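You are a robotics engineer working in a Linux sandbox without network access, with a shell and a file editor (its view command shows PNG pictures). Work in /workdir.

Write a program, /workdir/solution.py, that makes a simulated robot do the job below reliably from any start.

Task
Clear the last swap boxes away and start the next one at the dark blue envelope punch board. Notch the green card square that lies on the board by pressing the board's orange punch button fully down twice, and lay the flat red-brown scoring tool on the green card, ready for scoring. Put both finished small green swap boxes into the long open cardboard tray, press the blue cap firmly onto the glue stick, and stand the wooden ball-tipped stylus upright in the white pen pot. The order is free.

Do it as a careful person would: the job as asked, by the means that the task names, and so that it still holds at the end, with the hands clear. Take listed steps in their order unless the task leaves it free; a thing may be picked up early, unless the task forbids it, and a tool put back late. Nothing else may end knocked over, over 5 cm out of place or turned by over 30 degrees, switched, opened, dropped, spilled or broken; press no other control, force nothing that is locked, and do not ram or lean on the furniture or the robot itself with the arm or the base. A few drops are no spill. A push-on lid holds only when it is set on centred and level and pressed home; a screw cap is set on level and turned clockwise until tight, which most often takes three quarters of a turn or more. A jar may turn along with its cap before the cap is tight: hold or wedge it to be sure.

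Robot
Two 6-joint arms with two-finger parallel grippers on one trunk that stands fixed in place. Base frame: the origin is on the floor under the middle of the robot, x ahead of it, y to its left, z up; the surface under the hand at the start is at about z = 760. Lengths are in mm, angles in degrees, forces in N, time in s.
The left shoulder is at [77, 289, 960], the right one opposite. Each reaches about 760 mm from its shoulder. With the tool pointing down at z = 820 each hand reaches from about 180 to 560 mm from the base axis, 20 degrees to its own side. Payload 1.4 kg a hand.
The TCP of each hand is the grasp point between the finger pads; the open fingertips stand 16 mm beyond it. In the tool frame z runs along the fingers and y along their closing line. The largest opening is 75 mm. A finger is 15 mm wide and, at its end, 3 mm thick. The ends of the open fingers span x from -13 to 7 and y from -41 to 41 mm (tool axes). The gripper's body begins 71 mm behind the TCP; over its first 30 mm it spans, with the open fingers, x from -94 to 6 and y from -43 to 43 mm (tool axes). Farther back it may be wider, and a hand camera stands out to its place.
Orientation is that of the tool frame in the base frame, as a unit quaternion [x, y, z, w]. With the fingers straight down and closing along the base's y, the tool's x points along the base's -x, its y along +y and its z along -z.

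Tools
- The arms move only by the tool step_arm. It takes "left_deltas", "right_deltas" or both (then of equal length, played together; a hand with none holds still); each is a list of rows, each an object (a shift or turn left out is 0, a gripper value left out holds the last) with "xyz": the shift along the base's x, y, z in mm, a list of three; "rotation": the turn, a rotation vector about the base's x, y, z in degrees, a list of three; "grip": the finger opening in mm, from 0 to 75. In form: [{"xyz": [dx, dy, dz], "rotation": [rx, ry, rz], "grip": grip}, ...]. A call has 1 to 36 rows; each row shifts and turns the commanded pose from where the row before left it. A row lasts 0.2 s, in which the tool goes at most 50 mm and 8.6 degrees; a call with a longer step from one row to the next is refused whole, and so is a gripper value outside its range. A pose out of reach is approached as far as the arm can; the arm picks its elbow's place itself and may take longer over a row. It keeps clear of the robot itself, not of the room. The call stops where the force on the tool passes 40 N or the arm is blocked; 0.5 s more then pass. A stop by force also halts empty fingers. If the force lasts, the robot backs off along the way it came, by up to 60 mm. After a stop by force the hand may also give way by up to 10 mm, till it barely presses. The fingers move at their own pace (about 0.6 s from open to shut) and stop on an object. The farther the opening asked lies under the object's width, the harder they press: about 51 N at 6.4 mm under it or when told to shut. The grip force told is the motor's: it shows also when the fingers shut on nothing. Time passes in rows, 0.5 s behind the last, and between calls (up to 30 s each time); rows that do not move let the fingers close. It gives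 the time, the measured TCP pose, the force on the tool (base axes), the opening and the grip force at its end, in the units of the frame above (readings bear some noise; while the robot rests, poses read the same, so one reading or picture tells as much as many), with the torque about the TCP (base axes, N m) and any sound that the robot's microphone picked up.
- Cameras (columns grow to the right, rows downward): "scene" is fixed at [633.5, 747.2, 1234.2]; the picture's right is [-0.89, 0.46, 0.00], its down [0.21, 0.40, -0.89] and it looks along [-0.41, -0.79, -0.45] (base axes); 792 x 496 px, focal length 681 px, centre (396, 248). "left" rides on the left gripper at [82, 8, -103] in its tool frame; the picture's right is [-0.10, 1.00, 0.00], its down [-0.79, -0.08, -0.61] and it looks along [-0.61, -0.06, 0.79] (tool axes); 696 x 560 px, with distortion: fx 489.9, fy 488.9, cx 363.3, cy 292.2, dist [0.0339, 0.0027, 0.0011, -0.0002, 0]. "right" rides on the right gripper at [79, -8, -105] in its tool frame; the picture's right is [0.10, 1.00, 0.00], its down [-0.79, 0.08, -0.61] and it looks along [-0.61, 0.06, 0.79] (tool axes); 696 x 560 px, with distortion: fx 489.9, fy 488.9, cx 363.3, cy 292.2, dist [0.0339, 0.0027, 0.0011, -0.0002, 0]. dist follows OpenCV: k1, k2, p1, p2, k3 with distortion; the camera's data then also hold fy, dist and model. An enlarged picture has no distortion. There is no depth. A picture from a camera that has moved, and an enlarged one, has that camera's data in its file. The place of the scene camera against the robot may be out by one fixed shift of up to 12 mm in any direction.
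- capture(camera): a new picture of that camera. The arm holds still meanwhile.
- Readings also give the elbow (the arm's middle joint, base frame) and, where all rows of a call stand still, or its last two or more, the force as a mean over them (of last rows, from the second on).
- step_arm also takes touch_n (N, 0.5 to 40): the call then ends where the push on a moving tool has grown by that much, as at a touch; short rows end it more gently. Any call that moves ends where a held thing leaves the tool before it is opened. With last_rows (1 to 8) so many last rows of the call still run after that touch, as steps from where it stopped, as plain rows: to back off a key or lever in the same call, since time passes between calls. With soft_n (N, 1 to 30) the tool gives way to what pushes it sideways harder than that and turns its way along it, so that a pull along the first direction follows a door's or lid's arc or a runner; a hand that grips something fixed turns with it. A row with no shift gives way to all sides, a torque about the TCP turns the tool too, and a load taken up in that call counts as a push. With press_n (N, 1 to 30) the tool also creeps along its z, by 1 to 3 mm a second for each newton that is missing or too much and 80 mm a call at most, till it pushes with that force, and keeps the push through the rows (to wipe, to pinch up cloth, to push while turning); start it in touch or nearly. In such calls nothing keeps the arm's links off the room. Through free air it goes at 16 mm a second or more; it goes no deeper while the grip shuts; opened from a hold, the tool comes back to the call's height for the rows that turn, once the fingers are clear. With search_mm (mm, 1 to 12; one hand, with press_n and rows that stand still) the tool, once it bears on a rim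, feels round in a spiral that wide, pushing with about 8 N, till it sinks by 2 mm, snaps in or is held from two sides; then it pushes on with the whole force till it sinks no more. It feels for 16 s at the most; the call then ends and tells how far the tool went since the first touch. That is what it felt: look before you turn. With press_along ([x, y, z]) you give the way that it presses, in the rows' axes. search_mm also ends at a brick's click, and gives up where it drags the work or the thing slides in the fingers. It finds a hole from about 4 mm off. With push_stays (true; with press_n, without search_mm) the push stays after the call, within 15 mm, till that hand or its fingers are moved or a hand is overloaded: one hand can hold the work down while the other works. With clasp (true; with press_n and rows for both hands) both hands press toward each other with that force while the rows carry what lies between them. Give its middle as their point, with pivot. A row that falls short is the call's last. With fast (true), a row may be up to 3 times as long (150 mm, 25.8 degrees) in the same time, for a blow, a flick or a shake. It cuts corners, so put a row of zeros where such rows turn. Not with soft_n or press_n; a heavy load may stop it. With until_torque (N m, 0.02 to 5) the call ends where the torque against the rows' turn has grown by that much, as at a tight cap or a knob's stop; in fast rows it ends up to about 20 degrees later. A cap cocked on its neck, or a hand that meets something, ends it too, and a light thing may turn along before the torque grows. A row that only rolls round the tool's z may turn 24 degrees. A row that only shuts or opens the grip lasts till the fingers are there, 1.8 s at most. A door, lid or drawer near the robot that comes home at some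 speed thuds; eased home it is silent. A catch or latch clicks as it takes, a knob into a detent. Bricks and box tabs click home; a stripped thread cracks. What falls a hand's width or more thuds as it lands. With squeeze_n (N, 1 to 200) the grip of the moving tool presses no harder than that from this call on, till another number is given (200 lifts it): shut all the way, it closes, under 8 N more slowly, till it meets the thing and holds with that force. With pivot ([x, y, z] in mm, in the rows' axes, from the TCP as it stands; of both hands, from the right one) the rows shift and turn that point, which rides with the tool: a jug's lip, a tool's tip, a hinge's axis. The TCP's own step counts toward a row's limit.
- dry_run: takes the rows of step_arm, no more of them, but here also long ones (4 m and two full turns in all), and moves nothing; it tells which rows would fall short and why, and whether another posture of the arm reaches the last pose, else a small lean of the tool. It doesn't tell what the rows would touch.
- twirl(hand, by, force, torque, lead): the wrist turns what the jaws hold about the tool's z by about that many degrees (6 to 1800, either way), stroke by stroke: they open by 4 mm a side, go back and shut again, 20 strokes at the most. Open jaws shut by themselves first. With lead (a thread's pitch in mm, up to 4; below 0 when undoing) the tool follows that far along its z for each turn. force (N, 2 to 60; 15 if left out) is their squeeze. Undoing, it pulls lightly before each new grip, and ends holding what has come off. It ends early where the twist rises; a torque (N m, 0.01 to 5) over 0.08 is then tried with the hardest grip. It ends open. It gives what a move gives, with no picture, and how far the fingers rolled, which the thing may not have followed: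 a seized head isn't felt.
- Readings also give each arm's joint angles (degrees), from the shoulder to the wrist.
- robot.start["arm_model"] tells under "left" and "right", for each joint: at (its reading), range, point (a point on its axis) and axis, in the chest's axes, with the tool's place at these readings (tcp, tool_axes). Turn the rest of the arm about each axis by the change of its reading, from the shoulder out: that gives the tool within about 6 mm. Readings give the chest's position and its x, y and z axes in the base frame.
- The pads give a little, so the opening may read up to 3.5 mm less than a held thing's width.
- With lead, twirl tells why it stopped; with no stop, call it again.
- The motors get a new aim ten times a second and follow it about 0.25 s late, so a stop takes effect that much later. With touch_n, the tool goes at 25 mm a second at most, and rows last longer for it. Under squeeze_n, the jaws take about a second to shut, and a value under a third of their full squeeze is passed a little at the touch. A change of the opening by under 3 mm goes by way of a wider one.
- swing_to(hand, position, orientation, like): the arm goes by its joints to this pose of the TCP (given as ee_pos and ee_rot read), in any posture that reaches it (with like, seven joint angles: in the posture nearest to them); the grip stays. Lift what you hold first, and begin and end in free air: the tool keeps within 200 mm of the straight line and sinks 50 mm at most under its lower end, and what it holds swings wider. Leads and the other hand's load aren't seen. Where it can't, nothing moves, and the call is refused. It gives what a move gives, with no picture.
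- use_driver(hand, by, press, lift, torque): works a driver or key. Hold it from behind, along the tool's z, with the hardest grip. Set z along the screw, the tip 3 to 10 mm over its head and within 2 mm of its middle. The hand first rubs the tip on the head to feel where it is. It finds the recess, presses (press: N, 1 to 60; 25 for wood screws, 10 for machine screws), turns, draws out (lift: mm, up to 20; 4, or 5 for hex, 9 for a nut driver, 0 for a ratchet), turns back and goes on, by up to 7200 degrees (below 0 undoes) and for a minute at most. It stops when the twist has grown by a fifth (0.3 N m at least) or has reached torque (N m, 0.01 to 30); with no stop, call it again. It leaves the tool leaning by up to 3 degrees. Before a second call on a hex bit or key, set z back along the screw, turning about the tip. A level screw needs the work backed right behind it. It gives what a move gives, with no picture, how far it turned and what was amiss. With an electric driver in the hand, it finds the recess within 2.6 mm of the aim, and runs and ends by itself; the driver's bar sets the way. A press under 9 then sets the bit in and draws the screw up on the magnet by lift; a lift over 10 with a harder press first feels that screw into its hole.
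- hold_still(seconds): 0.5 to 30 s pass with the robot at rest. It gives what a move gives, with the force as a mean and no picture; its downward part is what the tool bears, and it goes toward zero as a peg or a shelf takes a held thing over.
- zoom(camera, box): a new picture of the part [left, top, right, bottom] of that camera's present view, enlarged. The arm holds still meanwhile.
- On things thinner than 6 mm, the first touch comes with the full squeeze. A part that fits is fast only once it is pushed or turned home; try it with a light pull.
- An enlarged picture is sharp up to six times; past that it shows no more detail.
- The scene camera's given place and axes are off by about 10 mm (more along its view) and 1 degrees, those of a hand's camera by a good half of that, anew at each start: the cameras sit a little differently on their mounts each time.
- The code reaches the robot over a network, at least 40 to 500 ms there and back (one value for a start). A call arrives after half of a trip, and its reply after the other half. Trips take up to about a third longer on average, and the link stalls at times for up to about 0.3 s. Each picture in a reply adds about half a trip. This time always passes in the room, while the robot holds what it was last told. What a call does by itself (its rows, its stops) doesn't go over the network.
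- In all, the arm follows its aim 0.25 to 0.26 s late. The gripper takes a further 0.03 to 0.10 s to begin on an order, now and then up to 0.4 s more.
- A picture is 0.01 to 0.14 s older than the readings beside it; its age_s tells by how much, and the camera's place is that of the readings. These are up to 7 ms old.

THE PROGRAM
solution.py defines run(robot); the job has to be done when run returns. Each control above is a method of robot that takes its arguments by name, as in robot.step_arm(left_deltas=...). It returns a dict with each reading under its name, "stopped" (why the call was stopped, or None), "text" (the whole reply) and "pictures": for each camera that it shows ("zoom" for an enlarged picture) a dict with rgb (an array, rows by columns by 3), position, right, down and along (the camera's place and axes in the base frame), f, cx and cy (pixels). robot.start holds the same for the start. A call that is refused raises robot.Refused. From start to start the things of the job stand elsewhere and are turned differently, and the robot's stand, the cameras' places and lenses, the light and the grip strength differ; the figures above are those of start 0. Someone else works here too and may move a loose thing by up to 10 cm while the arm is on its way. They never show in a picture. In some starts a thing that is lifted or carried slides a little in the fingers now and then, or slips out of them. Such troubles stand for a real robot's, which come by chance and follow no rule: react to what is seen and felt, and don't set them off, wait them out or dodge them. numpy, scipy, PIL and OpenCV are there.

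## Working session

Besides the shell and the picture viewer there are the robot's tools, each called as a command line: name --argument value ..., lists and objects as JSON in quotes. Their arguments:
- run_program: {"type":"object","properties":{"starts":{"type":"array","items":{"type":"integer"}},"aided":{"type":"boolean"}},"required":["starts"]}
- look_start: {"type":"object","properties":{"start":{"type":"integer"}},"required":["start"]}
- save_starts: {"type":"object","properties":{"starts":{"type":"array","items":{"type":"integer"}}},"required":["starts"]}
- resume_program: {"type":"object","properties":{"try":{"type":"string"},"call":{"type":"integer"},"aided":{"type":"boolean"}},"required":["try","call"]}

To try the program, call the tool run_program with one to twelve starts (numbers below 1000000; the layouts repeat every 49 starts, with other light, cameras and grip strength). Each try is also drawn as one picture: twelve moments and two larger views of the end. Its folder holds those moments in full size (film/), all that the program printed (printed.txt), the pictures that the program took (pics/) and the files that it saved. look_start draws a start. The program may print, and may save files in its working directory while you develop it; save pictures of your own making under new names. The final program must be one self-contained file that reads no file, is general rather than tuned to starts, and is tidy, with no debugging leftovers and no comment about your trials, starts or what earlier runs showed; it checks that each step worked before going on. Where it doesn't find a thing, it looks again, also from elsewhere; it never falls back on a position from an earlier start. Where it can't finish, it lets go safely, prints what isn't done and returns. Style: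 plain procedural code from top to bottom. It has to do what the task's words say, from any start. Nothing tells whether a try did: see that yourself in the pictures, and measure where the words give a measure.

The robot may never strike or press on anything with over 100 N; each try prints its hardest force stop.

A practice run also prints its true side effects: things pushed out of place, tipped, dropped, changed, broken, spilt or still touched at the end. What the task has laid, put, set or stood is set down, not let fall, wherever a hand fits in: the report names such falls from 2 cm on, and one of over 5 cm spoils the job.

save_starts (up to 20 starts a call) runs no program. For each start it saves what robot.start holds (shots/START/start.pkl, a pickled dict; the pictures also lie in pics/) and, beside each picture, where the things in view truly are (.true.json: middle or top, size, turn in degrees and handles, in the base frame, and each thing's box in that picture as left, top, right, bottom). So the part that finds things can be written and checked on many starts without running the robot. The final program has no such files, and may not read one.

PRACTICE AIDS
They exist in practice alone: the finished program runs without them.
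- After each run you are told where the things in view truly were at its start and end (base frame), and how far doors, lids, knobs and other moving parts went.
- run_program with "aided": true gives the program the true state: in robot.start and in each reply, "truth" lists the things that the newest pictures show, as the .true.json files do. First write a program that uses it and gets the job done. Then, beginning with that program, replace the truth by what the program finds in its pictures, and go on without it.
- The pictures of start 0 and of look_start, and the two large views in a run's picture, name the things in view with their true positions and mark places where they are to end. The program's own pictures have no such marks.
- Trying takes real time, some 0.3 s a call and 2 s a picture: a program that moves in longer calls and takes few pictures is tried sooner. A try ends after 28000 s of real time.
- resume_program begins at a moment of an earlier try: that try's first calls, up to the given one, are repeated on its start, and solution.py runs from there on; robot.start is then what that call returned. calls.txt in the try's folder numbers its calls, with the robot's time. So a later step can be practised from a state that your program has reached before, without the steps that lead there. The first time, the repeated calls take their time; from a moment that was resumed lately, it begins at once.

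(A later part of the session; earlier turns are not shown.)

```bash
cd /workdir; sed -n 322,395p dev/core.py
```

```text
    A lead that is left beyond what friction explains is an error of the reckoning, and is dropped.
    """
    lags = [np.clip(arm.lead, -FRICTION, FRICTION)]
    for step in np.diff(np.vstack([joints_now(job, arm), path]), axis=0):
        lags.append(np.clip(lags[-1] + 2 * step, -FRICTION, FRICTION))
    drive(job, arm, path + lags[1:], **options)
    arm.lead = np.clip(arm.lead, -MOST_LEAD, MOST_LEAD)


def push(job, arm, shift, pace=5.0, **options):
    """Shift the commanded pose, whether or not the hand can follow."""
    aim = joints_now(job, arm) + arm.lead
    place, axes = forward(arm, aim)[:2]
    count = int(np.linalg.norm(shift) / pace) + 1
    places = place + np.arange(1, count + 1)[:, None] / count * shift
    drive(job, arm, inverse(arm, places, np.tile(axes, (count, 1, 1)), np.tile(aim, (count, 1)))[0], **options)


def bear(job, arm, force, rows=4, **options):
    """Command the joints as far beyond where they stand as it takes to press with this force."""
    q = joints_now(job, arm)
    tcp, _, points, axes = forward(arm, q)
    lead = np.degrees(np.cross(axes, tcp - points) @ force / 1000 / STIFFNESS)
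    drive(job, arm, q + np.linspace(arm.lead, lead, rows + 1)[1:], **options)


def press(job, arm, force, rest):
    """Bear on something that is meant to resist, so that a stop of the call is no trouble."""
    with suppress(Trouble):
        bear(job, arm, force, rest=rest)


def set_grip(job, arm, opening, **options):
    aim = joints_now(job, arm) + arm.lead
    stopped = send(job, arm, [{"grip": float(opening)}, {}], **options)
    arm.lead = np.zeros(6) if stopped else aim - joints_now(job, arm)
    if stopped:
        raise Trouble(stopped)


def eased(count):
    """Shares of a way for count rows, with a gentle start and end."""
    speed = np.minimum(1, np.minimum(np.arange(1, count + 1), np.arange(count, 0, -1)) / 2.5)
    return np.cumsum(speed)[:, None] / speed.sum()


def row_count(length, pace):
    return int(np.ceil(length / pace + 1.6)) if length > 0.4 * pace else 1


def paced(arm, path, pace=32.0):
    """A path of joint readings, cut into rows of a length that the arm can follow."""
    places, axes = forward(arm, path)[:2]
    steps = np.maximum(np.linalg.norm(np.diff(places, axis=0), axis=1),
                       5 * np.linalg.norm(rotvec(axes[1:] @ np.swapaxes(axes[:-1], 1, 2)), axis=1))
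    way = np.r_[0, np.cumsum(steps + 1e-6)]
    shares = eased(row_count(way[-1], pace))[:, 0]
    return np.column_stack([np.interp(shares * way[-1], way, angles) for angles in path.T])


def swing(job, arm, place, axes, **options):
    """Go to a true pose by the joints, in an arc that is high enough to clear what stands on the table."""
    end, short = joints_for(arm, place, axes)
    if short > 2:
        raise Trouble("out of reach")
    start, share = joints_now(job, arm), np.linspace(0, 1, 41)[:, None]
    bounds = np.min([start, end, arm.limits[:, 0] + 8], 0), np.max([start, end, arm.limits[:, 1] - 8], 0)
    arc, opening = np.minimum(1, 5 * np.minimum(share, 1 - share)), max(job.now[arm.hand + "_opening"], options.get("grip", 0))
    best, most = None, -np.inf
    for rise, unfold in ((0, 0), (4, 0), (8, 0), (0, 12), (14, 0), (0, 25), (22, 0), (12, 25), (32, 0)):
        along = share if rise < 8 else np.clip(1.25 * share - 0.125, 0, 1)
        bulge = rise * np.array([0, -1, -0.3, 1, 0, 0]) + unfold * np.array([0, 0.6, -1, 0.4, 0, 0])
        path = np.clip(start + along * (end - start) + arc * bulge, *bounds)
        room = np.minimum(clearance(job, arm, *true_pose(arm, path), opening), 3 * off_stand(arm, path) + 5)
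```

```bash
cd /workdir; cat dev/sight.py
```

```text
from core import *

# ---------------------------------------------------------------- finding things in pictures


def ramp(values, low, high):
    return np.clip((values - low) / (high - low), 0, 1)


TONES = {
    "light": lambda view: 3 * view.light,
    "green": lambda view: ramp(view.red, -0.2, -0.6),
    "blue": lambda view: ramp(view.blue, 0.18, 0.38) * ramp(view.red, 0.25, 0.1),
    "orange": lambda view: ramp(view.blue, -0.5, -0.9) * ramp(view.red, 0.15, 0.3),
    "rust": lambda view: ramp(view.red, 0.34, 0.54) * ramp(np.abs(view.blue + 0.42), 0.38, 0.22),
    "wood": lambda view: ramp(view.red - view.blue, 0.3, 0.5) * ramp(view.red - view.blue, 1.15, 0.95) * ramp(view.red, 0.55, 0.45),
    "grey": lambda view: ramp(np.abs(view.red) + np.abs(view.blue), 0.6, 0.35),
    "white": lambda view: ramp(np.abs(view.red) + np.abs(view.blue), 0.55, 0.2) * ramp(view.light, 4.3, 4.7),
    "board": lambda view: ramp(view.blue - view.red, 0.05, 0.15) * ramp(view.light, 4.9, 4.6),
    "gaudy": lambda view: ((view.blue < np.where(view.light > 5.3, -0.4, -0.75)) | (view.blue > 0.28)
                           | (np.abs(view.red - 0.55) < 0.28) & (view.blue > -0.1)),
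}
PATCH, EDGE, LINE = range(3)
NEAR_HALF = slice(5, 16)
CAP_SEAT = 60.0


def outline(points):
    """Probes x, y, z and inward heading round an anticlockwise outline."""
    return np.column_stack([points, bearing(np.roll(points, -1, 0) - np.roll(points, 1, 0)) + 90])


def rings(radius, *heights, count=20):
    return np.vstack([outline(circle(radius, z, count)) for z in heights])


def frames(length, width, step, *heights):
    return np.vstack([outline(rectangle(length, width, z, step)) for z in heights])


def spindle(along, half_widths, z):
    """Probes round a shape that is symmetric about its long axis."""
    x = np.r_[np.arange(along[0], along[-1], 5.0), along[-1]]
    side = np.column_stack([x, -np.interp(x, along, half_widths), z + 0 * x])
    return outline(np.vstack([side, side[::-1] * [1, -1, 1]]))


def spots(x, y, z, inward=0.0):
    return np.column_stack(combinations(x, y, z, inward))


def shape(period, level, least, *traits):
    """A thing's looks: the turn after which it looks the same, its foot's height if that is fixed, the least score, its traits.

    A trait is a tone, whether that fills a PATCH, ends at an EDGE or changes along a LINE, and probes for where.
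    """
    radius = max(np.hypot(*probes[:, :2].T).max() for _, _, probes in traits)
    return SimpleNamespace(period=period, level=level, least=least, traits=traits, radius=radius, notch=np.degrees(5 / radius))


SHAPES = {
    "card": shape(90, CARD_TOP, 0.38,
                  ("green", PATCH, spots([-35, 0, 35], [-35, 0, 35], 0)),
                  ("green", EDGE, frames(CARD_SIDE, CARD_SIDE, 12, 0))),
    "button": shape(0, CARD_TOP, 0.38,
                    ("orange", PATCH, rings(8, 24, count=8)),
                    ("orange", EDGE, np.vstack([rings(13.5, 24), rings(22.5, 10)]))),
    "tray": shape(180, TABLE, 0.45,
                  ("wood", PATCH, frames(180, 110, 60, 4)),
                  ("light", LINE, np.vstack([frames(200, 130, 14, 28), frames(194, 124, 14, 28)]))),
    "pot": shape(0, TABLE, 0.22,
                 ("white", EDGE, rings(41, 96, count=32)),
                 ("white", EDGE, rings(41, 2, count=32))),
    "stick": shape(0, None, 0.46,
                   ("blue", EDGE, rings(12, 0)[NEAR_HALF]),
                   ("blue", EDGE, rings(12, 52)[NEAR_HALF]),
                   ("grey", PATCH, rings(12, 28, count=8))),
    "cap": shape(0, None, 0.45,
                 ("blue", PATCH, rings(8, 4, 28, count=8)),
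                 ("blue", EDGE, rings(12.7, 0, 28))),
    "box": shape(180, None, 0.4,
                 ("green", PATCH, spots([-22, -15, 15, 22], [-12, 0, 12], 19)),
                 ("green", EDGE, frames(54, 36, 6, 0, 19)),
                 ("white", EDGE, rings(11, 19))),
    "tool": shape(360, None, 0.6,
                  ("rust", PATCH, spots(np.arange(-50, 41, 10), 0, 5)),
                  ("rust", EDGE, spindle([-56, -48, 0, 30, 56], [4, 7.5, 9, 6.5, 1], 3))),
    "stylus": shape(360, None, 0.57,
                    ("wood", PATCH, spots([15, 24, 33], 0, 4.5)),
                    ("grey", PATCH, spots([-1, 2, 5], [-2, 2], 4.5)),
                    ("grey", PATCH, spots([42, 46, 50], [-1, 0, 1], 4.5)),
                    ("wood", PATCH, spots([-48, -36, -24, -12], 0, 4.5)),
                    ("light", EDGE, spots(-4, [-2, 0, 2], 4.5, 180.0)),
                    ("light", EDGE, spots(8, [-2, 0, 2], 4.5)),
                    *[("light", EDGE, spots(along, -side * half, 4.5, side * 90.0)) for side in (-1, 1)
                      for along, half in ((np.arange(-51, -6, 4), 3.7), (np.arange(11, 36, 4), 4.0))]),
}


def level_grid(reach, step):
    """Points at that step, out to a reach in x and y."""
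    counts = (np.broadcast_to(reach, 2) / step).round()
    return step * np.stack(np.meshgrid(*[np.arange(-n, n + 1) for n in counts], 0, indexing="ij"), -1)[:, :, 0]


def chart(views, tone, form, grid, step):
    """A tone as the views show it on a level grid; for edges and lines, its slope as a complex number."""
    total, weight = np.zeros(grid.shape[:2], np.complex64), np.zeros(grid.shape[:2], np.float32)
    for view in views:
        shown = np.nonzero(sample(view.free, project(view, grid[::8, ::8])))
        if len(shown[0]) == 0:
            continue
        part = tuple(slice(max(0, 8 * cells.min() - 10), 8 * cells.max() + 11) for cells in shown)
        pixels = project(view, grid[part]).astype(np.float32)
        free, values = sample(view.free, pixels), sample(TONES[tone](view), pixels)
        if form != PATCH:
            blur = 0.9 + 0.6 * step
            rise_x, rise_y = np.gradient(5 * blur * cv2.GaussianBlur(values, (0, 0), blur / step), step)
            values = ((rise_x + 1j * rise_y) / np.sqrt(1 + rise_x ** 2 + rise_y ** 2)) ** form
            free = ramp(cv2.GaussianBlur(free, (0, 0), blur / step), 0.9, 1)
        free *= (400 ** 2 / sum((grid[part][..., k] - view.place[k]) ** 2 for k in range(3)).astype(np.float32)) ** 2.5
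        total[part] += values * free
        weight[part] += free
    return (total if form != PATCH else total.real) / np.maximum(weight, 0.1)


def best_match(views, look, middle, reach, yaws, step, taken=()):
    """The place within reach of a middle, and the yaw, at which a shape fits the views best; its score is the traits' harmonic mean."""
    rim = int(look.radius / step) + 3
    grid = middle + level_grid(np.add(reach, rim * step), step)
    allowed = np.pad(np.ones(np.subtract(grid.shape[:2], 2 * rim), bool), rim)
    for place in taken:
        allowed &= np.linalg.norm((grid - place)[..., :2], axis=-1) > 25
    needs = {(tone, form, z) for tone, form, probes in look.traits for z in probes[:, 2]}
    charts = {(tone, form, z): chart(views, tone, form, grid + z * UP, step) for tone, form, z in needs}
    best = SimpleNamespace(place=middle, yaw=0.0, score=0.1)
    for yaw in yaws:
        cells, misfit = np.flatnonzero(allowed), 0.0
        for tone, form, probes in look.traits:
            shifts = (probes[:, :3] @ turn(yaw * UP).T / step).round().astype(int) @ [grid.shape[1], 1, 0]
            spins = np.exp(-1j * form * np.radians(probes[:, 3] + yaw)).tolist()
            fit = sum(charts[tone, form, z].take(cells + shift) * spin for shift, z, spin in zip(shifts, probes[:, 2], spins))
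            misfit = misfit + len(probes) / np.maximum(fit.real, 0.001) / len(look.traits)
            cells, misfit = cells[misfit < 1 / best.score], misfit[misfit < 1 / best.score]
        if len(cells):
            best = SimpleNamespace(place=grid.reshape(-1, 3)[cells[misfit.argmin()]], yaw=yaw, score=1 / misfit.min())
    return best


def ground(job, views, thing, radius):
    """The height of what a thing stands on: the table, a pale mat, the tray's floor or the board."""
    ring = thing.place + circle(min(radius, 30) + 10, 0)[None]
    shares = [chart(views, tone, PATCH, ring, 1).mean() for tone in ("wood", "white", "board")]
    return TABLE + 4 * max(np.argmax(shares), "tray" in job.things and in_tray(job, thing))


def in_tray(job, thing):
    tray = job.things["tray"]
    return (np.abs((thing.place - tray.place) @ turn(tray.yaw * UP))[:2] < [90, 60]).all()


def on_the_stick(job, views):
    """The cap, if it shows on top of the stick."""
    cap = best_match(views, SHAPES["cap"], job.things["stick"].place + CAP_SEAT * UP, 6, [0.0], 1.0)
    return cap if cap.score > 0.3 else None


def in_the_pot(job, views):
    """The pot, if a steep view of most of its mouth shows a streak of the stylus's wood in it."""
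    pot, grid = job.things["pot"], level_grid(38, 1.0)
    mouth, inside = pot.place + 98 * UP, np.linalg.norm(grid, axis=-1) < 35
    for view in views:
        pixels, distance = project(view, mouth + grid), np.linalg.norm(view.place - mouth)
        shown = inside & (cv2.blur(sample(view.free, pixels), (5, 5)) > 0.99)
        if distance < min(450, 1.55 * (view.place - mouth)[2]) and shown.sum() > 0.7 * inside.sum():
            warmth = cv2.blur(sample(view.red - view.blue, pixels), (5, 5))[shown]
            if np.percentile(warmth, 98.5) - np.median(warmth) > 0.38:
                return pot
    return None


LOOKALIKES = {"first box": "second box", "second box": "first box", "cap": "stick"}


def find(job, views, name, middle=(430, 0), reach=(290, 660)):
    """The best match for a thing within reach of a middle and away from what looks like it, or None."""
    look, known = SHAPES[kind_of(name)], job.things
    if name == "cap" and "stick" in known and (cap := on_the_stick(job, views)):
        return cap
    if name == "button" and "card" in known:
        middle, reach = known["card"].place, 110
    taken = [known[LOOKALIKES[name]].place] if LOOKALIKES.get(name) in known else []
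    yaws = np.arange(0, look.period or 1, look.notch)
    thing = best_match(views, look, np.r_[middle[:2], look.level or TABLE + 3], reach, yaws, 2.0, taken)
    least = look.least * (0.75 if np.linalg.norm(thing.place[:2] - middle[:2]) < 10 else 1)
    if thing.score > 0.7 * least:
        thing.place[2] = look.level or ground(job, views, thing, look.radius)
        thing = best_match(views, look, thing.place, 5, thing.yaw + look.notch * np.linspace(-1, 1, 11 if look.period else 1), 0.5)
    if thing.score > least:
        return SimpleNamespace(place=thing.place, yaw=thing.yaw if look.period else 0.0, score=thing.score)
    return in_the_pot(job, views) if name == "stylus" and "pot" in known else None


GAUDY_WITHIN = {"card": 220, "tray": 130, "box": 60, "cap": 50, "stick": 70}


def find_clutter(job, views):
    """Posts where a broad and brightly coloured top shows, such as a punch's lever, that is none of the job's things."""
    grid = level_grid((264, 600), 4.0) + [414, 0, TABLE + 52]
    solid = chart(views, "gaudy", PATCH, grid, 4) > 0.4
    for name, thing in job.things.items():
        solid &= np.linalg.norm((grid - thing.place)[..., :2], axis=-1) > GAUDY_WITHIN.get(kind_of(name), -1)
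    solid = solid.astype(np.uint8)
    for step, size in ((cv2.MORPH_OPEN, 2), (cv2.MORPH_CLOSE, 5), (cv2.MORPH_DILATE, 3)):
        solid = cv2.morphologyEx(solid, step, np.ones((size, size)))
    patches = [outline for outline in blobs(solid, 0) if cv2.contourArea(outline) > 70]
    solid = cv2.drawContours(0 * solid, patches, -1, 1, cv2.FILLED)
    return [(x, y, 12.0, TABLE + 64) for x, y, _ in grid[::3, ::3][solid[::3, ::3] > 0]]


# ---------------------------------------------------------------- looking round

NAMES = ("card", "button", "tray", "pot", "stick", "cap", "first box", "second box", "tool", "stylus")
SURVEY = ((185, 0), (230, 55), (370, 35), (510, 25), (490, -5), (370, -15))


def look_at(job, arm, target, distance, twist=0.0):
    """A picture of a target from above, from about that distance and turned by about that twist."""
    take_turn(job, arm)
    gaze = job.held.gaze if arm.load.size else GAZE
    places, axes, _, yaw, tilt, far = stations(job, arm, target, distance + np.arange(-90, 31, 30), gaze)
    best = np.argmin(np.abs(yaw - twist) + np.abs(tilt + 5) + 0.3 * np.abs(far - distance))
    swing(job, arm, places[best], axes[best], rest=1, **({} if arm.load.size else {"grip": 75}))
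    return snap(job, arm)


def take_stock(job, views):
    """Note where the views show each thing to be."""
    job.things = {}
    for name in NAMES:
        thing = None if job.held and job.held.name == name else find(job, views, name)
        if thing:
            job.things[name] = thing
    job.clutter = find_clutter(job, views)


def look_round(job, twist=0.0):
    """Pictures from each hand in turn of the table on its side."""
    for arm in sorted(job.arms.values(), key=lambda arm: arm is not job.busy):
        for radius, inward in SURVEY:
            target = arm.points[0] * [1, 1, 0] + radius * heading(-np.sign(arm.points[0][1]) * inward) + TABLE * UP
            yield look_at(job, arm, target, 390, twist)


def survey(job, twist=0.0):
    """Find all things anew; if the stylus lies nowhere, look into the pot as well."""
    take_stock(job, list(look_round(job, twist)))
    pot = job.things.get("pot")
    if pot and "stylus" not in job.things and not job.held:
        if in_the_pot(job, [look_at(job, nearest_arm(job, pot), pot.place + 98 * UP, 280, twist)]):
            job.things["stylus"] = pot
    note(job, job.busy, "survey", *["\n      %s %s %.0f %.2f" % (n, t.place, t.yaw, t.score) for n, t in job.things.items()], len(job.clutter))


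def locate(job, *names):
    """Make sure that the places of these things are known; gives the first."""
    for twist in (0.0, 40.0, -40.0):
        if not all(name in job.things for name in names):
            survey(job, twist)
    for name in names:
        if name not in job.things:
            raise Trouble(f"the {name} cannot be found")
    return job.things[names[0]]


def alike(one, other):
    return np.linalg.norm(one.place - other.place) < 15 and abs(wrap(one.yaw - other.yaw)) < 10


def sighted(job, view, name):
    """Whether a view shows a thing about where it was; wherever near there it shows, that place is noted."""
    old, period = job.things[name], SHAPES[kind_of(name)].period
    close, wide = (find(job, [view], name, old.place, reach) for reach in (6, 130))
    thing = wide if wide and not (close and close.score > 0.85 * wide.score) else close
    note(job, view.arm, "sighted", name, *((thing.place, thing.place - old.place, "%.0f %.2f" % (wrap(thing.yaw - old.yaw), thing.score)) if thing else ["NO"]))
    if thing:
        thing.yaw = old.yaw + (period and wrap(thing.yaw - old.yaw, period))
        job.things[name] = thing
    return bool(thing) and alike(old, thing)


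def look_for(job, arm, name):
    """Look at a thing from above till a view bears out its last place, and round the table if none does."""
    for twist in (0.0, 50.0, -50.0):
        thing = locate(job, name)
        middle = thing.place + (70 * UP if thing is job.things.get("pot") else BULKS[kind_of(name)][0][0] * UP / 2)
        if name == "tray":
            twist = wrap(twist / 2 + thing.yaw + 90 - bearing(thing.place - arm.points[0]), 180)
        if sighted(job, look_at(job, arm, middle, 320 + SHAPES[kind_of(name)].radius, twist), name):
            break
    else:
        del job.things[name]
    return locate(job, name)


def still_there(job, arm, name):
    """Whether a thing is about where it was; if so, the hand ends as it stood."""
    old, pose, opening = job.things[name], hand_pose(job, arm), job.now[arm.hand + "_opening"]
    if sighted(job, snap(job, arm), name):
        return True
    if not alike(old, look_for(job, arm, name)):
        return False
    swing(job, take_turn(job, arm), *pose, grip=opening, rest=1)
    return True
```

```bash
cd /workdir; cat dev/wrapper.py dev/build.py dev/head.txt dev/o.sh; ls runs | tail -30; ls -la runs/047_start6 runs/047_start15 runs/047_start18; ls dev/sv dev/*.log; cat runs/047_start6/out.txt | cut -c1-220 | sed -n 1,140p
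```

```text
import sys,pickle,traceback; sys.path.insert(0,'/workdir/dev')
import steps,numpy as np
from lib import Log
np.set_printoptions(precision=1,suppress=True,linewidth=200)
def run(robot):
    rb=Log(robot)
    try:
        job=steps.run(rb)
        pickle.dump((job.arms,np.zeros(3)),open('arms.pkl','wb'))
    except Exception:
        traceback.print_exc(file=sys.stdout)
    finally:
        rb.save()
"""Concatenate core, sight and steps into one tidy file: python dev/build.py OUT"""
import re,sys
core,sight,steps=[open(f'/workdir/dev/{n}.py').read() for n in ('core','sight','steps')]
head=open('/workdir/dev/head.txt').read()
core=core.replace('from types import SimpleNamespace','from itertools import chain\nfrom types import SimpleNamespace')
core=re.sub(r'def note\(job, arm, \*more\):\n(    .*\n)+\n\n','',core)
sight=sight.replace('from core import *\n','')
steps=re.sub(r'^from .*\n','',steps,flags=re.M)
text=head+core.rstrip()+'\n\n\n'+sight.strip()+'\n\n\n'+steps.strip()+'\n'
text=''.join(l for l in text.splitlines(True) if not re.match(r"\s*(note\(|print\('cal'|job\.out =|return job$)",l))
assert 'note(' not in text and 'job.out' not in text
compile(text,'solution.py','exec')
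open(sys.argv[1],'w').write(text)
print(len(text.splitlines()),'lines')
"""Swap-box craft table: notch the card, lay out the scoring tool, and clear boxes, glue stick and stylus away.

The arms' readings are first calibrated on the green card. The hand cameras then survey the table, and each chore is
planned, done and looked at again; what has not worked is tried anew.
"""
#!/bin/bash
# o.sh RUN pattern : compact log
grep -v "^      " /workdir/runs/$1/out.txt | sed 's/ F \[[^]]*\]//; s/  */ /g; s/\[ /[/g' | grep -i -E "${2:-.}" | cut -c1-${3:-170}
040_start3
041_start3
042_start3
043_start12
043_start26
043_start27
043_start28
043_start35
043_start54
044_start76
044_start9
045_start125
045_start58
046_start16
046_start33
046_start36
046_start60
046_start66
046_start8
047_start0
047_start10
047_start13
047_start15
047_start18
047_start4
047_start6
047_start7
048_start15
049_start15
050_start15
runs/047_start15:
total 1580
drwxr-xr-x  2 agent agent    4096 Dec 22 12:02 .
drwxr-xr-x 94 agent agent    4096 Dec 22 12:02 ..
-rw-r--r--  1 agent agent    3332 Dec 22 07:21 arms.pkl
-rw-r--r--  1 agent agent   32367 Jan  1  1970 calls.txt
-rw-r--r--  1 agent agent 1526920 Jan  1  1970 film.png
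-rw-r--r--  1 agent agent   36716 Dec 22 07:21 out.txt
-rw-r--r--  1 agent agent    1303 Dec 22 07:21 printed.txt
-rw-r--r--  1 agent agent     402 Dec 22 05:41 solution.py

runs/047_start18:
total 1408
drwxr-xr-x  2 agent agent    4096 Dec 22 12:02 .
drwxr-xr-x 94 agent agent    4096 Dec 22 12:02 ..
-rw-r--r--  1 agent agent    3332 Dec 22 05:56 arms.pkl
-rw-r--r--  1 agent agent    5528 Jan  1  1970 calls.txt
-rw-r--r--  1 agent agent 1400980 Jan  1  1970 film.png
-rw-r--r--  1 agent agent    6651 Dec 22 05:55 out.txt
-rw-r--r--  1 agent agent     111 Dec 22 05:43 printed.txt
-rw-r--r--  1 agent agent     402 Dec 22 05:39 solution.py

runs/047_start6:
total 1580
drwxr-xr-x  2 agent agent    4096 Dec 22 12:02 .
drwxr-xr-x 94 agent agent    4096 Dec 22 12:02 ..
-rw-r--r--  1 agent agent    3332 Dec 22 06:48 arms.pkl
-rw-r--r--  1 agent agent   20006 Jan  1  1970 calls.txt
-rw-r--r--  1 agent agent 1548421 Jan  1  1970 film.png
-rw-r--r--  1 agent agent   21222 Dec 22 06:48 out.txt
-rw-r--r--  1 agent agent     580 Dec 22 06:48 printed.txt
-rw-r--r--  1 agent agent     402 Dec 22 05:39 solution.py
dev/sv:
033_start1.pkl
033_start2.pkl
033_start31.pkl
033_start38.pkl
036_start3.pkl
036_start5.pkl
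036_start51.pkl
036_start80.pkl
043_start12.pkl
043_start26.pkl
043_start27.pkl
043_start28.pkl
043_start35.pkl
043_start54.pkl
044_start76.pkl
044_start9.pkl
046_start16.pkl
046_start33.pkl
046_start36.pkl
046_start60.pkl
046_start66.pkl
046_start8.pkl
79 r calibrated [9, 9] [(array([-0. ,  0.2, -0.2,  0.5,  0. , -1. ]), array([ 3.7, -1.8, -0.8,  0.4,  0.4,  0.2]), array([ 2.6, -0. , -0.5,  0.2, -0.6,  0.1])), (array([-0. ,  0.1, -0.6,  0. ,  0.9, -0.5]), array([ 4.2, 
131 l survey 
      card [385.5  49.5 768.7] 0 0.82 
      button [449.   47.5 768.7] 0 0.54 
      tray [311. 314. 760.] 85 0.82 
      pot [ 490.5 -146.5  760. ] 0 0.35 
      stick [602.  14. 764.] 0 0.61 
      cap [601.  -71.5 764. ] 0 0.51 
      first box [600. 216. 764.] 90 0.57 
      second box [600.  125.5 764. ] 90 0.52 
      tool [ 336.5 -237.5  760. ] 159 0.87 
      stylus [ 476.5 -381.5  760. ] 266 0.85 173 [363.3 386.5 988.6] F [ 2.7 -0.7 -0.4] o 74.9 
159 l sighted button [448.5  47.5 768.7] [-0.5  0.   0. ] 0 0.59 [422.4  65.4 869.2] F [-1.1  1.3  0.9] o 0.1 
170 l on button [442.4  50.9 808.3] F [ 0.3 -1.1  6. ] o 0.1 
172 l press 27 [442.5  52.2 804.3] F [-5.9  3.4 23.8] o 0.1 
175 l press 32 [441.7  51.9 802.3] F [-5.5  3.2 29.3] o 0.1 
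177 l press 36 [440.8  53.1 798. ] F [-6.4  3.9 31.7] o 0.1 
179 l press 39 [445.5  49.5 808.4] F [-2.1  1.8  5. ] o 0.2 stopped in row 5 (left hand): the force on the tool passed its limit a heard: click
184 l sighted button [449.5  46.5 768.7] [ 1. -1.  0.] 0 0.57 [419.9  64.5 866.1] F [ 2.3 -1.7 -1.2] o 0.0 
194 l on button [443.5  49.4 808. ] F [ 1.9 -1.1  4.7] o 0.0 
196 l press 27 [442.7  49.8 797.7] F [-4.7  2.9 20.9] o 0.0  heard: click
204 l sighted first box [599.5 215.5 764. ] [-0.5 -0.5  0. ] 0 0.66 [569.4 217.2 845.4] F [-5.9  1.3 -0.8] o 70.5 
216 l at first box 0.6378809840584836 [593.7 215.7 786.5] F [-1.1  0.7  1.5] o 70.5 
219 l shut first box [  0.    5.5  21.8 270.   24.    0.    0.   70.   -0. ] [592.5 216.  783.3] F [-2.8  0.2  1.1] o 53.0 
224 l sighted tray [311. 315. 760.] [0. 1. 0.] 0 0.59 [ 282.   315.  1002.1] F [ 3.7 -0.2  1.4] o 53.0 
236 l down 0.5272123485688098 [  0.    7.1  19.3 270.   24.    0.    0.   70.    0. ] [309.  355.3 783.8] F [-3.4 -0.2  7.2] o 53.0 
238 l eased [309.2 355.2 784.3] F [-0.6  0.2 -0.2] o 53.0 
244 l sighted first box [316.5 358.3 764. ] [ 1.5 -1.  -1. ] 0 0.62 [264.3 351.6 997.3] F [-1.4 -1.8 -1. ] o 74.9 
250 l sighted second box [598.5 126.  764. ] [-1.5  0.5  0. ] 0 0.65 [565.7 124.4 847. ] F [-5.5  2.1  0.2] o 70.0 
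263 l at second box -1.7047444305001136 [592.1 125.4 784.2] F [-0.3 -0.1  1.9] o 70.0 
266 l shut second box [  0.    6.   21.9 270.   28.    0.    0.   70.   -0. ] [591.7 125.3 782.1] F [-0.7 -0.1  1.2] o 52.6 
272 l sighted tray [312. 315. 760.] [1. 1. 0.] 0 0.55 [ 283.   316.1 1004.1] F [ 0.  -0.7 -0.7] o 52.6 
286 l down 0.15887171457575278 [  0.    6.7  18.1 270.   28.    0.    0.   70.    0. ] [302.9 273.  782.3] F [-2.7  0.3 10.8] o 52.6 
287 l eased [303.3 273.1 783. ] F [-0.1  0.8  1.5] o 52.6 
294 l sighted second box [309.1 268.2 764. ] [ 1.  0. -1.] 1 0.63 [258.  277.5 997.6] F [-1.9  0.2 -1.9] o 74.9 
304 r sighted cap [599.5 -73.5 764. ] [-1.5 -2.   0. ] 0 0.59 [553.9 -63.6 851.4] F [-0.6 -0.9  0.6] o 41.0 
316 r at cap 1.474629718338747 [593.5 -73.3 792.6] F [-1.3 -1.8  2.5] o 41.0 
319 r shut cap [ -6.3   1.1  27.1 350.   45.    0.    0.   41.5   0. ] [593.5 -72.8 791.4] F [-2.5 -1.8  1.4] o 24.7 
324 r sighted stick [601.   13.5 764. ] [-1.  -0.5  0. ] 0 0.63 [497.  -52.  980.4] F [5.5 2.5 0.1] o 24.7 
332 l side 0.8702626940323813 320.0 [ 0.6 -0.7 -0.5] [501.1 127.7 967.3] F [-2.   2.  -0.7] o 74.9 
332 l sighted stick [598.   16.5 764. ] [-3.  3.  0.] 0 0.79 [501.1 127.7 967.3] F [-2.   2.  -0.7] o 74.9 
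334 r cap in hand [14.2 -0.6 24.6] [15.3  0.  23.6] cap [603.8  14.8 866.9] stick [600.2  13.8 764. ] [597.   11.4 894.2] F [ 0.8 -0.3  1.4] o 24.7 
340 r aim [-0.7  0.2 24. ] [592.7  10.6 875.4] F [ 0.4 -1.   1.1] o 24.7 
342 r peck [ 0.8  1.  15.1] [594.2  11.3 866.6] F [-1.2 -0.8  2. ] o 24.7 
343 r peck [ 2.9  2.3 15.4] [596.3  12.6 866.8] F [-0.7 -2.3  2.4] o 24.7 
347 r cap in hand [14.  -0.8 24.8] [15.3  0.  23.6] cap [600.7  13.8 860.9] stick [600.6  13.7 764. ] [593.6  10.6 888.3] F [2.6 1.3 0.1] o 24.7 
354 r aim [-0.2 -0.3 24.1] [593.4  10.2 875.5] F [2.4 1.2 0.7] o 24.7 
356 r peck [-0.4  0.7 17.1] [593.1  11.3 868.6] F [6.2 3.3 1.1] o 24.7 
357 r peck [ 0.6  0.1 15. ] [594.1  10.7 866.5] F [-1.9 -1.2  1.4] o 24.7 
360 r cap in hand [14.3 -0.6 24.5] [15.3  0.  23.6] cap [600.   14.6 863.7] stick [599.6  14.8 764. ] [593.4  11.4 891.1] F [0.3 0.3 0.5] o 24.7 
367 r aim [ 0.8 -0.3 22.7] [593.7  11.3 874.1] F [ 1.5 -0.5  1.8] o 24.7 
369 r peck [ 3.8  1.9 15.7] [596.7  13.5 867.1] F [ 0.4 -0.1  2.3] o 24.7 
373 r cap in hand [14.  -0.2 24.8] [15.3  0.  23.6] cap [600.   15.8 865. ] stick [600.6  14.  764. ] [593.2  12.  892.5] F [1.7 1.4 0.6] o 24.7 
382 r aim [ 0.8 -0.2 21.4] [594.7  10.1 872.9] F [-0.4  0.   1.4] o 24.7 
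384 r peck [ 1.9  1.2 15.5] [595.8  11.5 866.9] F [0.2 0.1 2.3] o 24.7 
385 r peck [ 4.   1.8 15.7] [597.9  12.1 867.2] F [1.2 0.5 3.2] o 24.7 
389 r cap in hand [13.8 -0.2 25. ] [15.3  0.  23.6] cap [600.5  11.6 860.4] stick [600.8  14.6 764. ] [593.7   8.  887.9] F [-5.  -4.3  0.1] o 24.7 
393 r aim [-0.5 -0.1 22.2] [593.5  10.9 873.6] F [-6.3 -4.3  0.3] o 24.7 
395 r peck [ 3.1  2.3 20.3] [597.1  13.2 871.8] F [-0.2 -0.2  1.5] o 24.7 
398 r cap in hand [14.  -0.9 24.8] [15.3  0.  23.6] cap [601.1  14.  861.9] stick [601.3  14.1 764. ] [594.   11.  889.3] F [6.2 4.4 0.4] o 24.7 
406 r aim [-0.1  0.3 22.9] [594.   11.5 874.4] F [3.3 1.5 0.8] o 24.7 
408 r peck [ 1.7  0.9 19.6] [595.8  12.  871.1] F [ 0.2 -0.3  1.1] o 24.7 
409 r peck [ 1.3  0.8 15.4] [595.4  12.  866.9] F [ 0.1 -0.6  1.6] o 24.7 
413 r cap in hand [13.7 -0.7 25.1] [15.3  0.  23.6] cap [600.3  14.3 859.6] stick [601.2  14.6 764. ] [593.   11.  887.1] F [-7.3 -4.  -1.3] o 24.7 
421 r aim [ 0.6  0.5 24.1] [594.5  11.7 875.6] F [1.2 1.4 1.3] o 24.7 
423 r peck [ 0.5  0.2 14.6] [594.3  11.4 866.1] F [0.6 1.2 1.5] o 24.7 
424 r peck [ 1.1 -0.3 11.6] [595.   10.9 863.1] F [0.2 0.6 2.3] o 24.7 
428 r press 4 [-1.2 -0.7 -0. ] [592.7  10.5 851.4] F [1.8 0.9 2.4] o 24.7 
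431 r press 8 [-2.4 -1.1 -1.5] [591.5  10.1 849.9] F [3.4 1.6 6.5] o 24.7 
433 r TROUBLE fit_cap ['cap'] stopped in row 6 (right hand): the arm was blocked; the commanded pose is now the measured one [595.   11.2 852.6] F [ 0.7  0.9 10. ] o 24.7 stopped in row 6 (right hand): the arm was blocke
447 r down 56.899391583759325 [ -5.8   1.   27.5 350.   45.    0.    0.   41.5   0. ] [607.1 -70.8 848.3] F [5.6 0.3 6.5] o 24.7 
449 r eased [608.  -70.7 848.9] F [0.9 1.  6.5] o 24.7 
455 r sighted cap [700.2 -37.2 764. ] [ 81.   33.  -59.2] 2 0.52 [ 486.8 -127.2  986.5] F [ 0.1 -0.9 -2.4] o 75.0 
458 r sighted cap NO [ 577.8 -152.8  904.9] F [3.5 0.6 2.5] o 75.0 
461 r sighted cap NO [533.5 -51.3 951.3] F [-6.4 -4.5 -2.3] o 75.0 
503 l survey 
      card [385.5  49.  768.7] 0 0.84 
      button [449.   47.  768.7] 0 0.54 
      tray [312.  314.5 760. ] 85 0.82 
      pot [ 487.5 -150.   760. ] 0 0.37 
      stick [632.  -67.5 764. ] 0 0.67 
      cap [631.  -67.5 824. ] 0 0.62 
      first box [308.  268.5 764. ] 46 0.60 
      second box [316. 358. 764.] 127 0.45 
      tool [ 336.5 -237.5  760. ] 159 0.89 
      stylus [ 477. -382.  760.] 266 0.83 173 [361.3 388.2 990.5] F [-1.8 -1.4 -1.6] o 74.9 
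535 r sighted cap [628.  -68.5 824. ] [-3. -1.  0.] 0 0.65 [587.8 -68.9 914.1] F [-7.1 -4.7 -1.2] o 41.2 
548 r at cap -1.329127974832204 [621.6 -69.5 850. ] F [-4.2 -2.8  0.7] o 41.2 
550 r shut cap [-6.2  0.  27.3  0.  42.   0.   0.  41.5  0. ] [622.4 -68.9 850.3] F [-3.2 -1.9  0.8] o 24.5 
554 r sighted stick NO [ 510.9 -117.4  974.4] F [8.4 5.4 2. ] o 24.5 
558 r sighted stick NO [ 560.9 -207.   952.9] F [-9.3  0.4 -3.1] o 24.5 
563 r sighted stick NO [483.9 -22.4 949.4] F [ 2.   1.7 -1.1] o 24.5 
605 l survey 
      card [385.5  49.  768.7] 0 0.82 
      button [449.   47.5 768.7] 0 0.56 
      tray [311.5 314.5 760. ] 85 0.80 
      pot [ 445.5 -126.   760. ] 0 0.45 
      stick [ 207.5 -303.5  764. ] 0 0.48 
      first box [308.  268.5 764. ] 46 0.60 
      second box [316.5 358.  764. ] 127 0.46 
      tool [ 336. -237.  760.] 159 0.83 
      stylus [ 475.5 -386.   760. ] 86 0.61 180 [361.1 388.6 990.8] F [2.2 0.4 0.6] o 74.9 
605 l TROUBLE fit_cap ['cap'] the hand has no room at the stick [361.1 388.6 990.8] F [2.2 0.4 0.6] o 74.9 
640 r down 0.21425176244360955 [-5.5  0.  26.3  0.  42.   0.   0.  41.5  0. ] [624.3 -67.9 850.5] F [3.2 1.4 2.3] o 24.5 
642 r eased [625.  -68.7 852.4] F [6.9 3.2 0.8] o 24.5 
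648 r sighted cap [694.5 -37.9 764. ] [ 63.5  30.5 -62.2] -0 0.53 [ 506.8 -121.7 1000.1] F [5.2 2.3 2.8] o 74.7 
650 r sighted cap [676.5 -10.4 764. ] [-18.   27.5   0. ] -0 0.46 [ 576.1 -151.6  955.6] F [-7.5 -1.1 -1.7] o 74.7 
654 r sighted cap NO [515.7  26.7 904.7] F [3.  1.1 0.2] o 74.7 
697 l survey 
      card [385.5  49.  768.7] 0 0.83 
      button [449.   46.5 768.7] 0 0.54 
      tray [311.5 314.  760. ] 85 0.81 
      pot [ 445.5 -125.5  760. ] 0 0.48 
      stick [634.5 -66.  764. ] 0 0.65 
      cap [633.5 -66.  824. ] 0 0.59 
      first box [308.  268.5 764. ] 46 0.59 
      second box [316.  358.5 764. ] 127 0.44 
      tool [ 337.  -237.5  760. ] 159 0.88 
      stylus [ 477.  -381.5  760. ] 266 0.85 171 [362.8 386.9 991.3] F [4.3 1.9 1.5] o 74.9 
735 r sighted cap [631.5 -67.  824. ] [-2. -1.  0.] 0 0.69 [583.5 -58.4 911.6] F [-5.  -3.7 -0.4] o 41.8 
749 r at cap -0.7440132320216435 [624.8 -66.7 850.1] F [ 1.3 -0.4  1.6] o 41.8 
751 r shut cap [ -6.4   1.1  26.8 350.   48.    0.    0.   41.5   0. ] [624.1 -67.1 845.6] F [-1.6 -1.1  0.8] o 24.5 
756 r sighted stick NO [ 518.3 -116.1  977.2] F [5.1 2.3 0.4] o 24.5 
759 r sighted stick NO [ 562.2 -206.3  953.6] F [-5.8  0.7 -2. ] o 24.5 
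764 r sighted stick NO [484.8 -20.7 950.7] F [3.1 2.3 0. ] o 24.5 
807 l survey 
      card [385.5  49.  768.7] 0 0.82 
      button [449.   47.  768.7] 0 0.54 
      tray [311.5 315.  760. ] 85 0.81 
      pot [ 445.5 -126.   760. ] 0 0.44 
      stick [ 208.  -304.5  764. ] 0 0.49 
      first box [308.  268.5 764. ] 46 0.60 
      second box [316. 358. 764.] 127 0.43 
      tool [ 337.5 -237.5  760. ] 159 0.80 
      stylus [ 476. -382.  760.] 268 0.74 174 [365.  386.8 991.3] F [5.  0.7 1.6] o 74.9 
807 l TROUBLE fit_cap ['cap'] the hand has no room at the stick [365.  386.8 991.3] F [5.  0.7 1.6] o 74.9 
845 r down 0.07629769931565988 [ -7.2   1.3  21.6 350.   48.    0.    0.   41.5   0. ] [623.8 -67.7 845.7] F [-3.1 -2.5 -0.2] o 24.5 
847 r eased [624.1 -67.3 846.1] F [7.7 5.3 0.5] o 24.5 
854 r sighted cap [694.6 -38.5 764. ] [ 63.5  30.  -60.5] -0 0.53 [ 504.3 -124.8  995.1] F [5.2 2.4 1.5] o 75.1 
857 r sighted cap [674.6 -12.5 764. ] [-20.  26.   0.] -0 0.45 [ 577.8 -154.   956.1] F [-10.   -0.9  -3. ] o 75.1 ls: cannot access 'dev/*.log': No such file or directory
```

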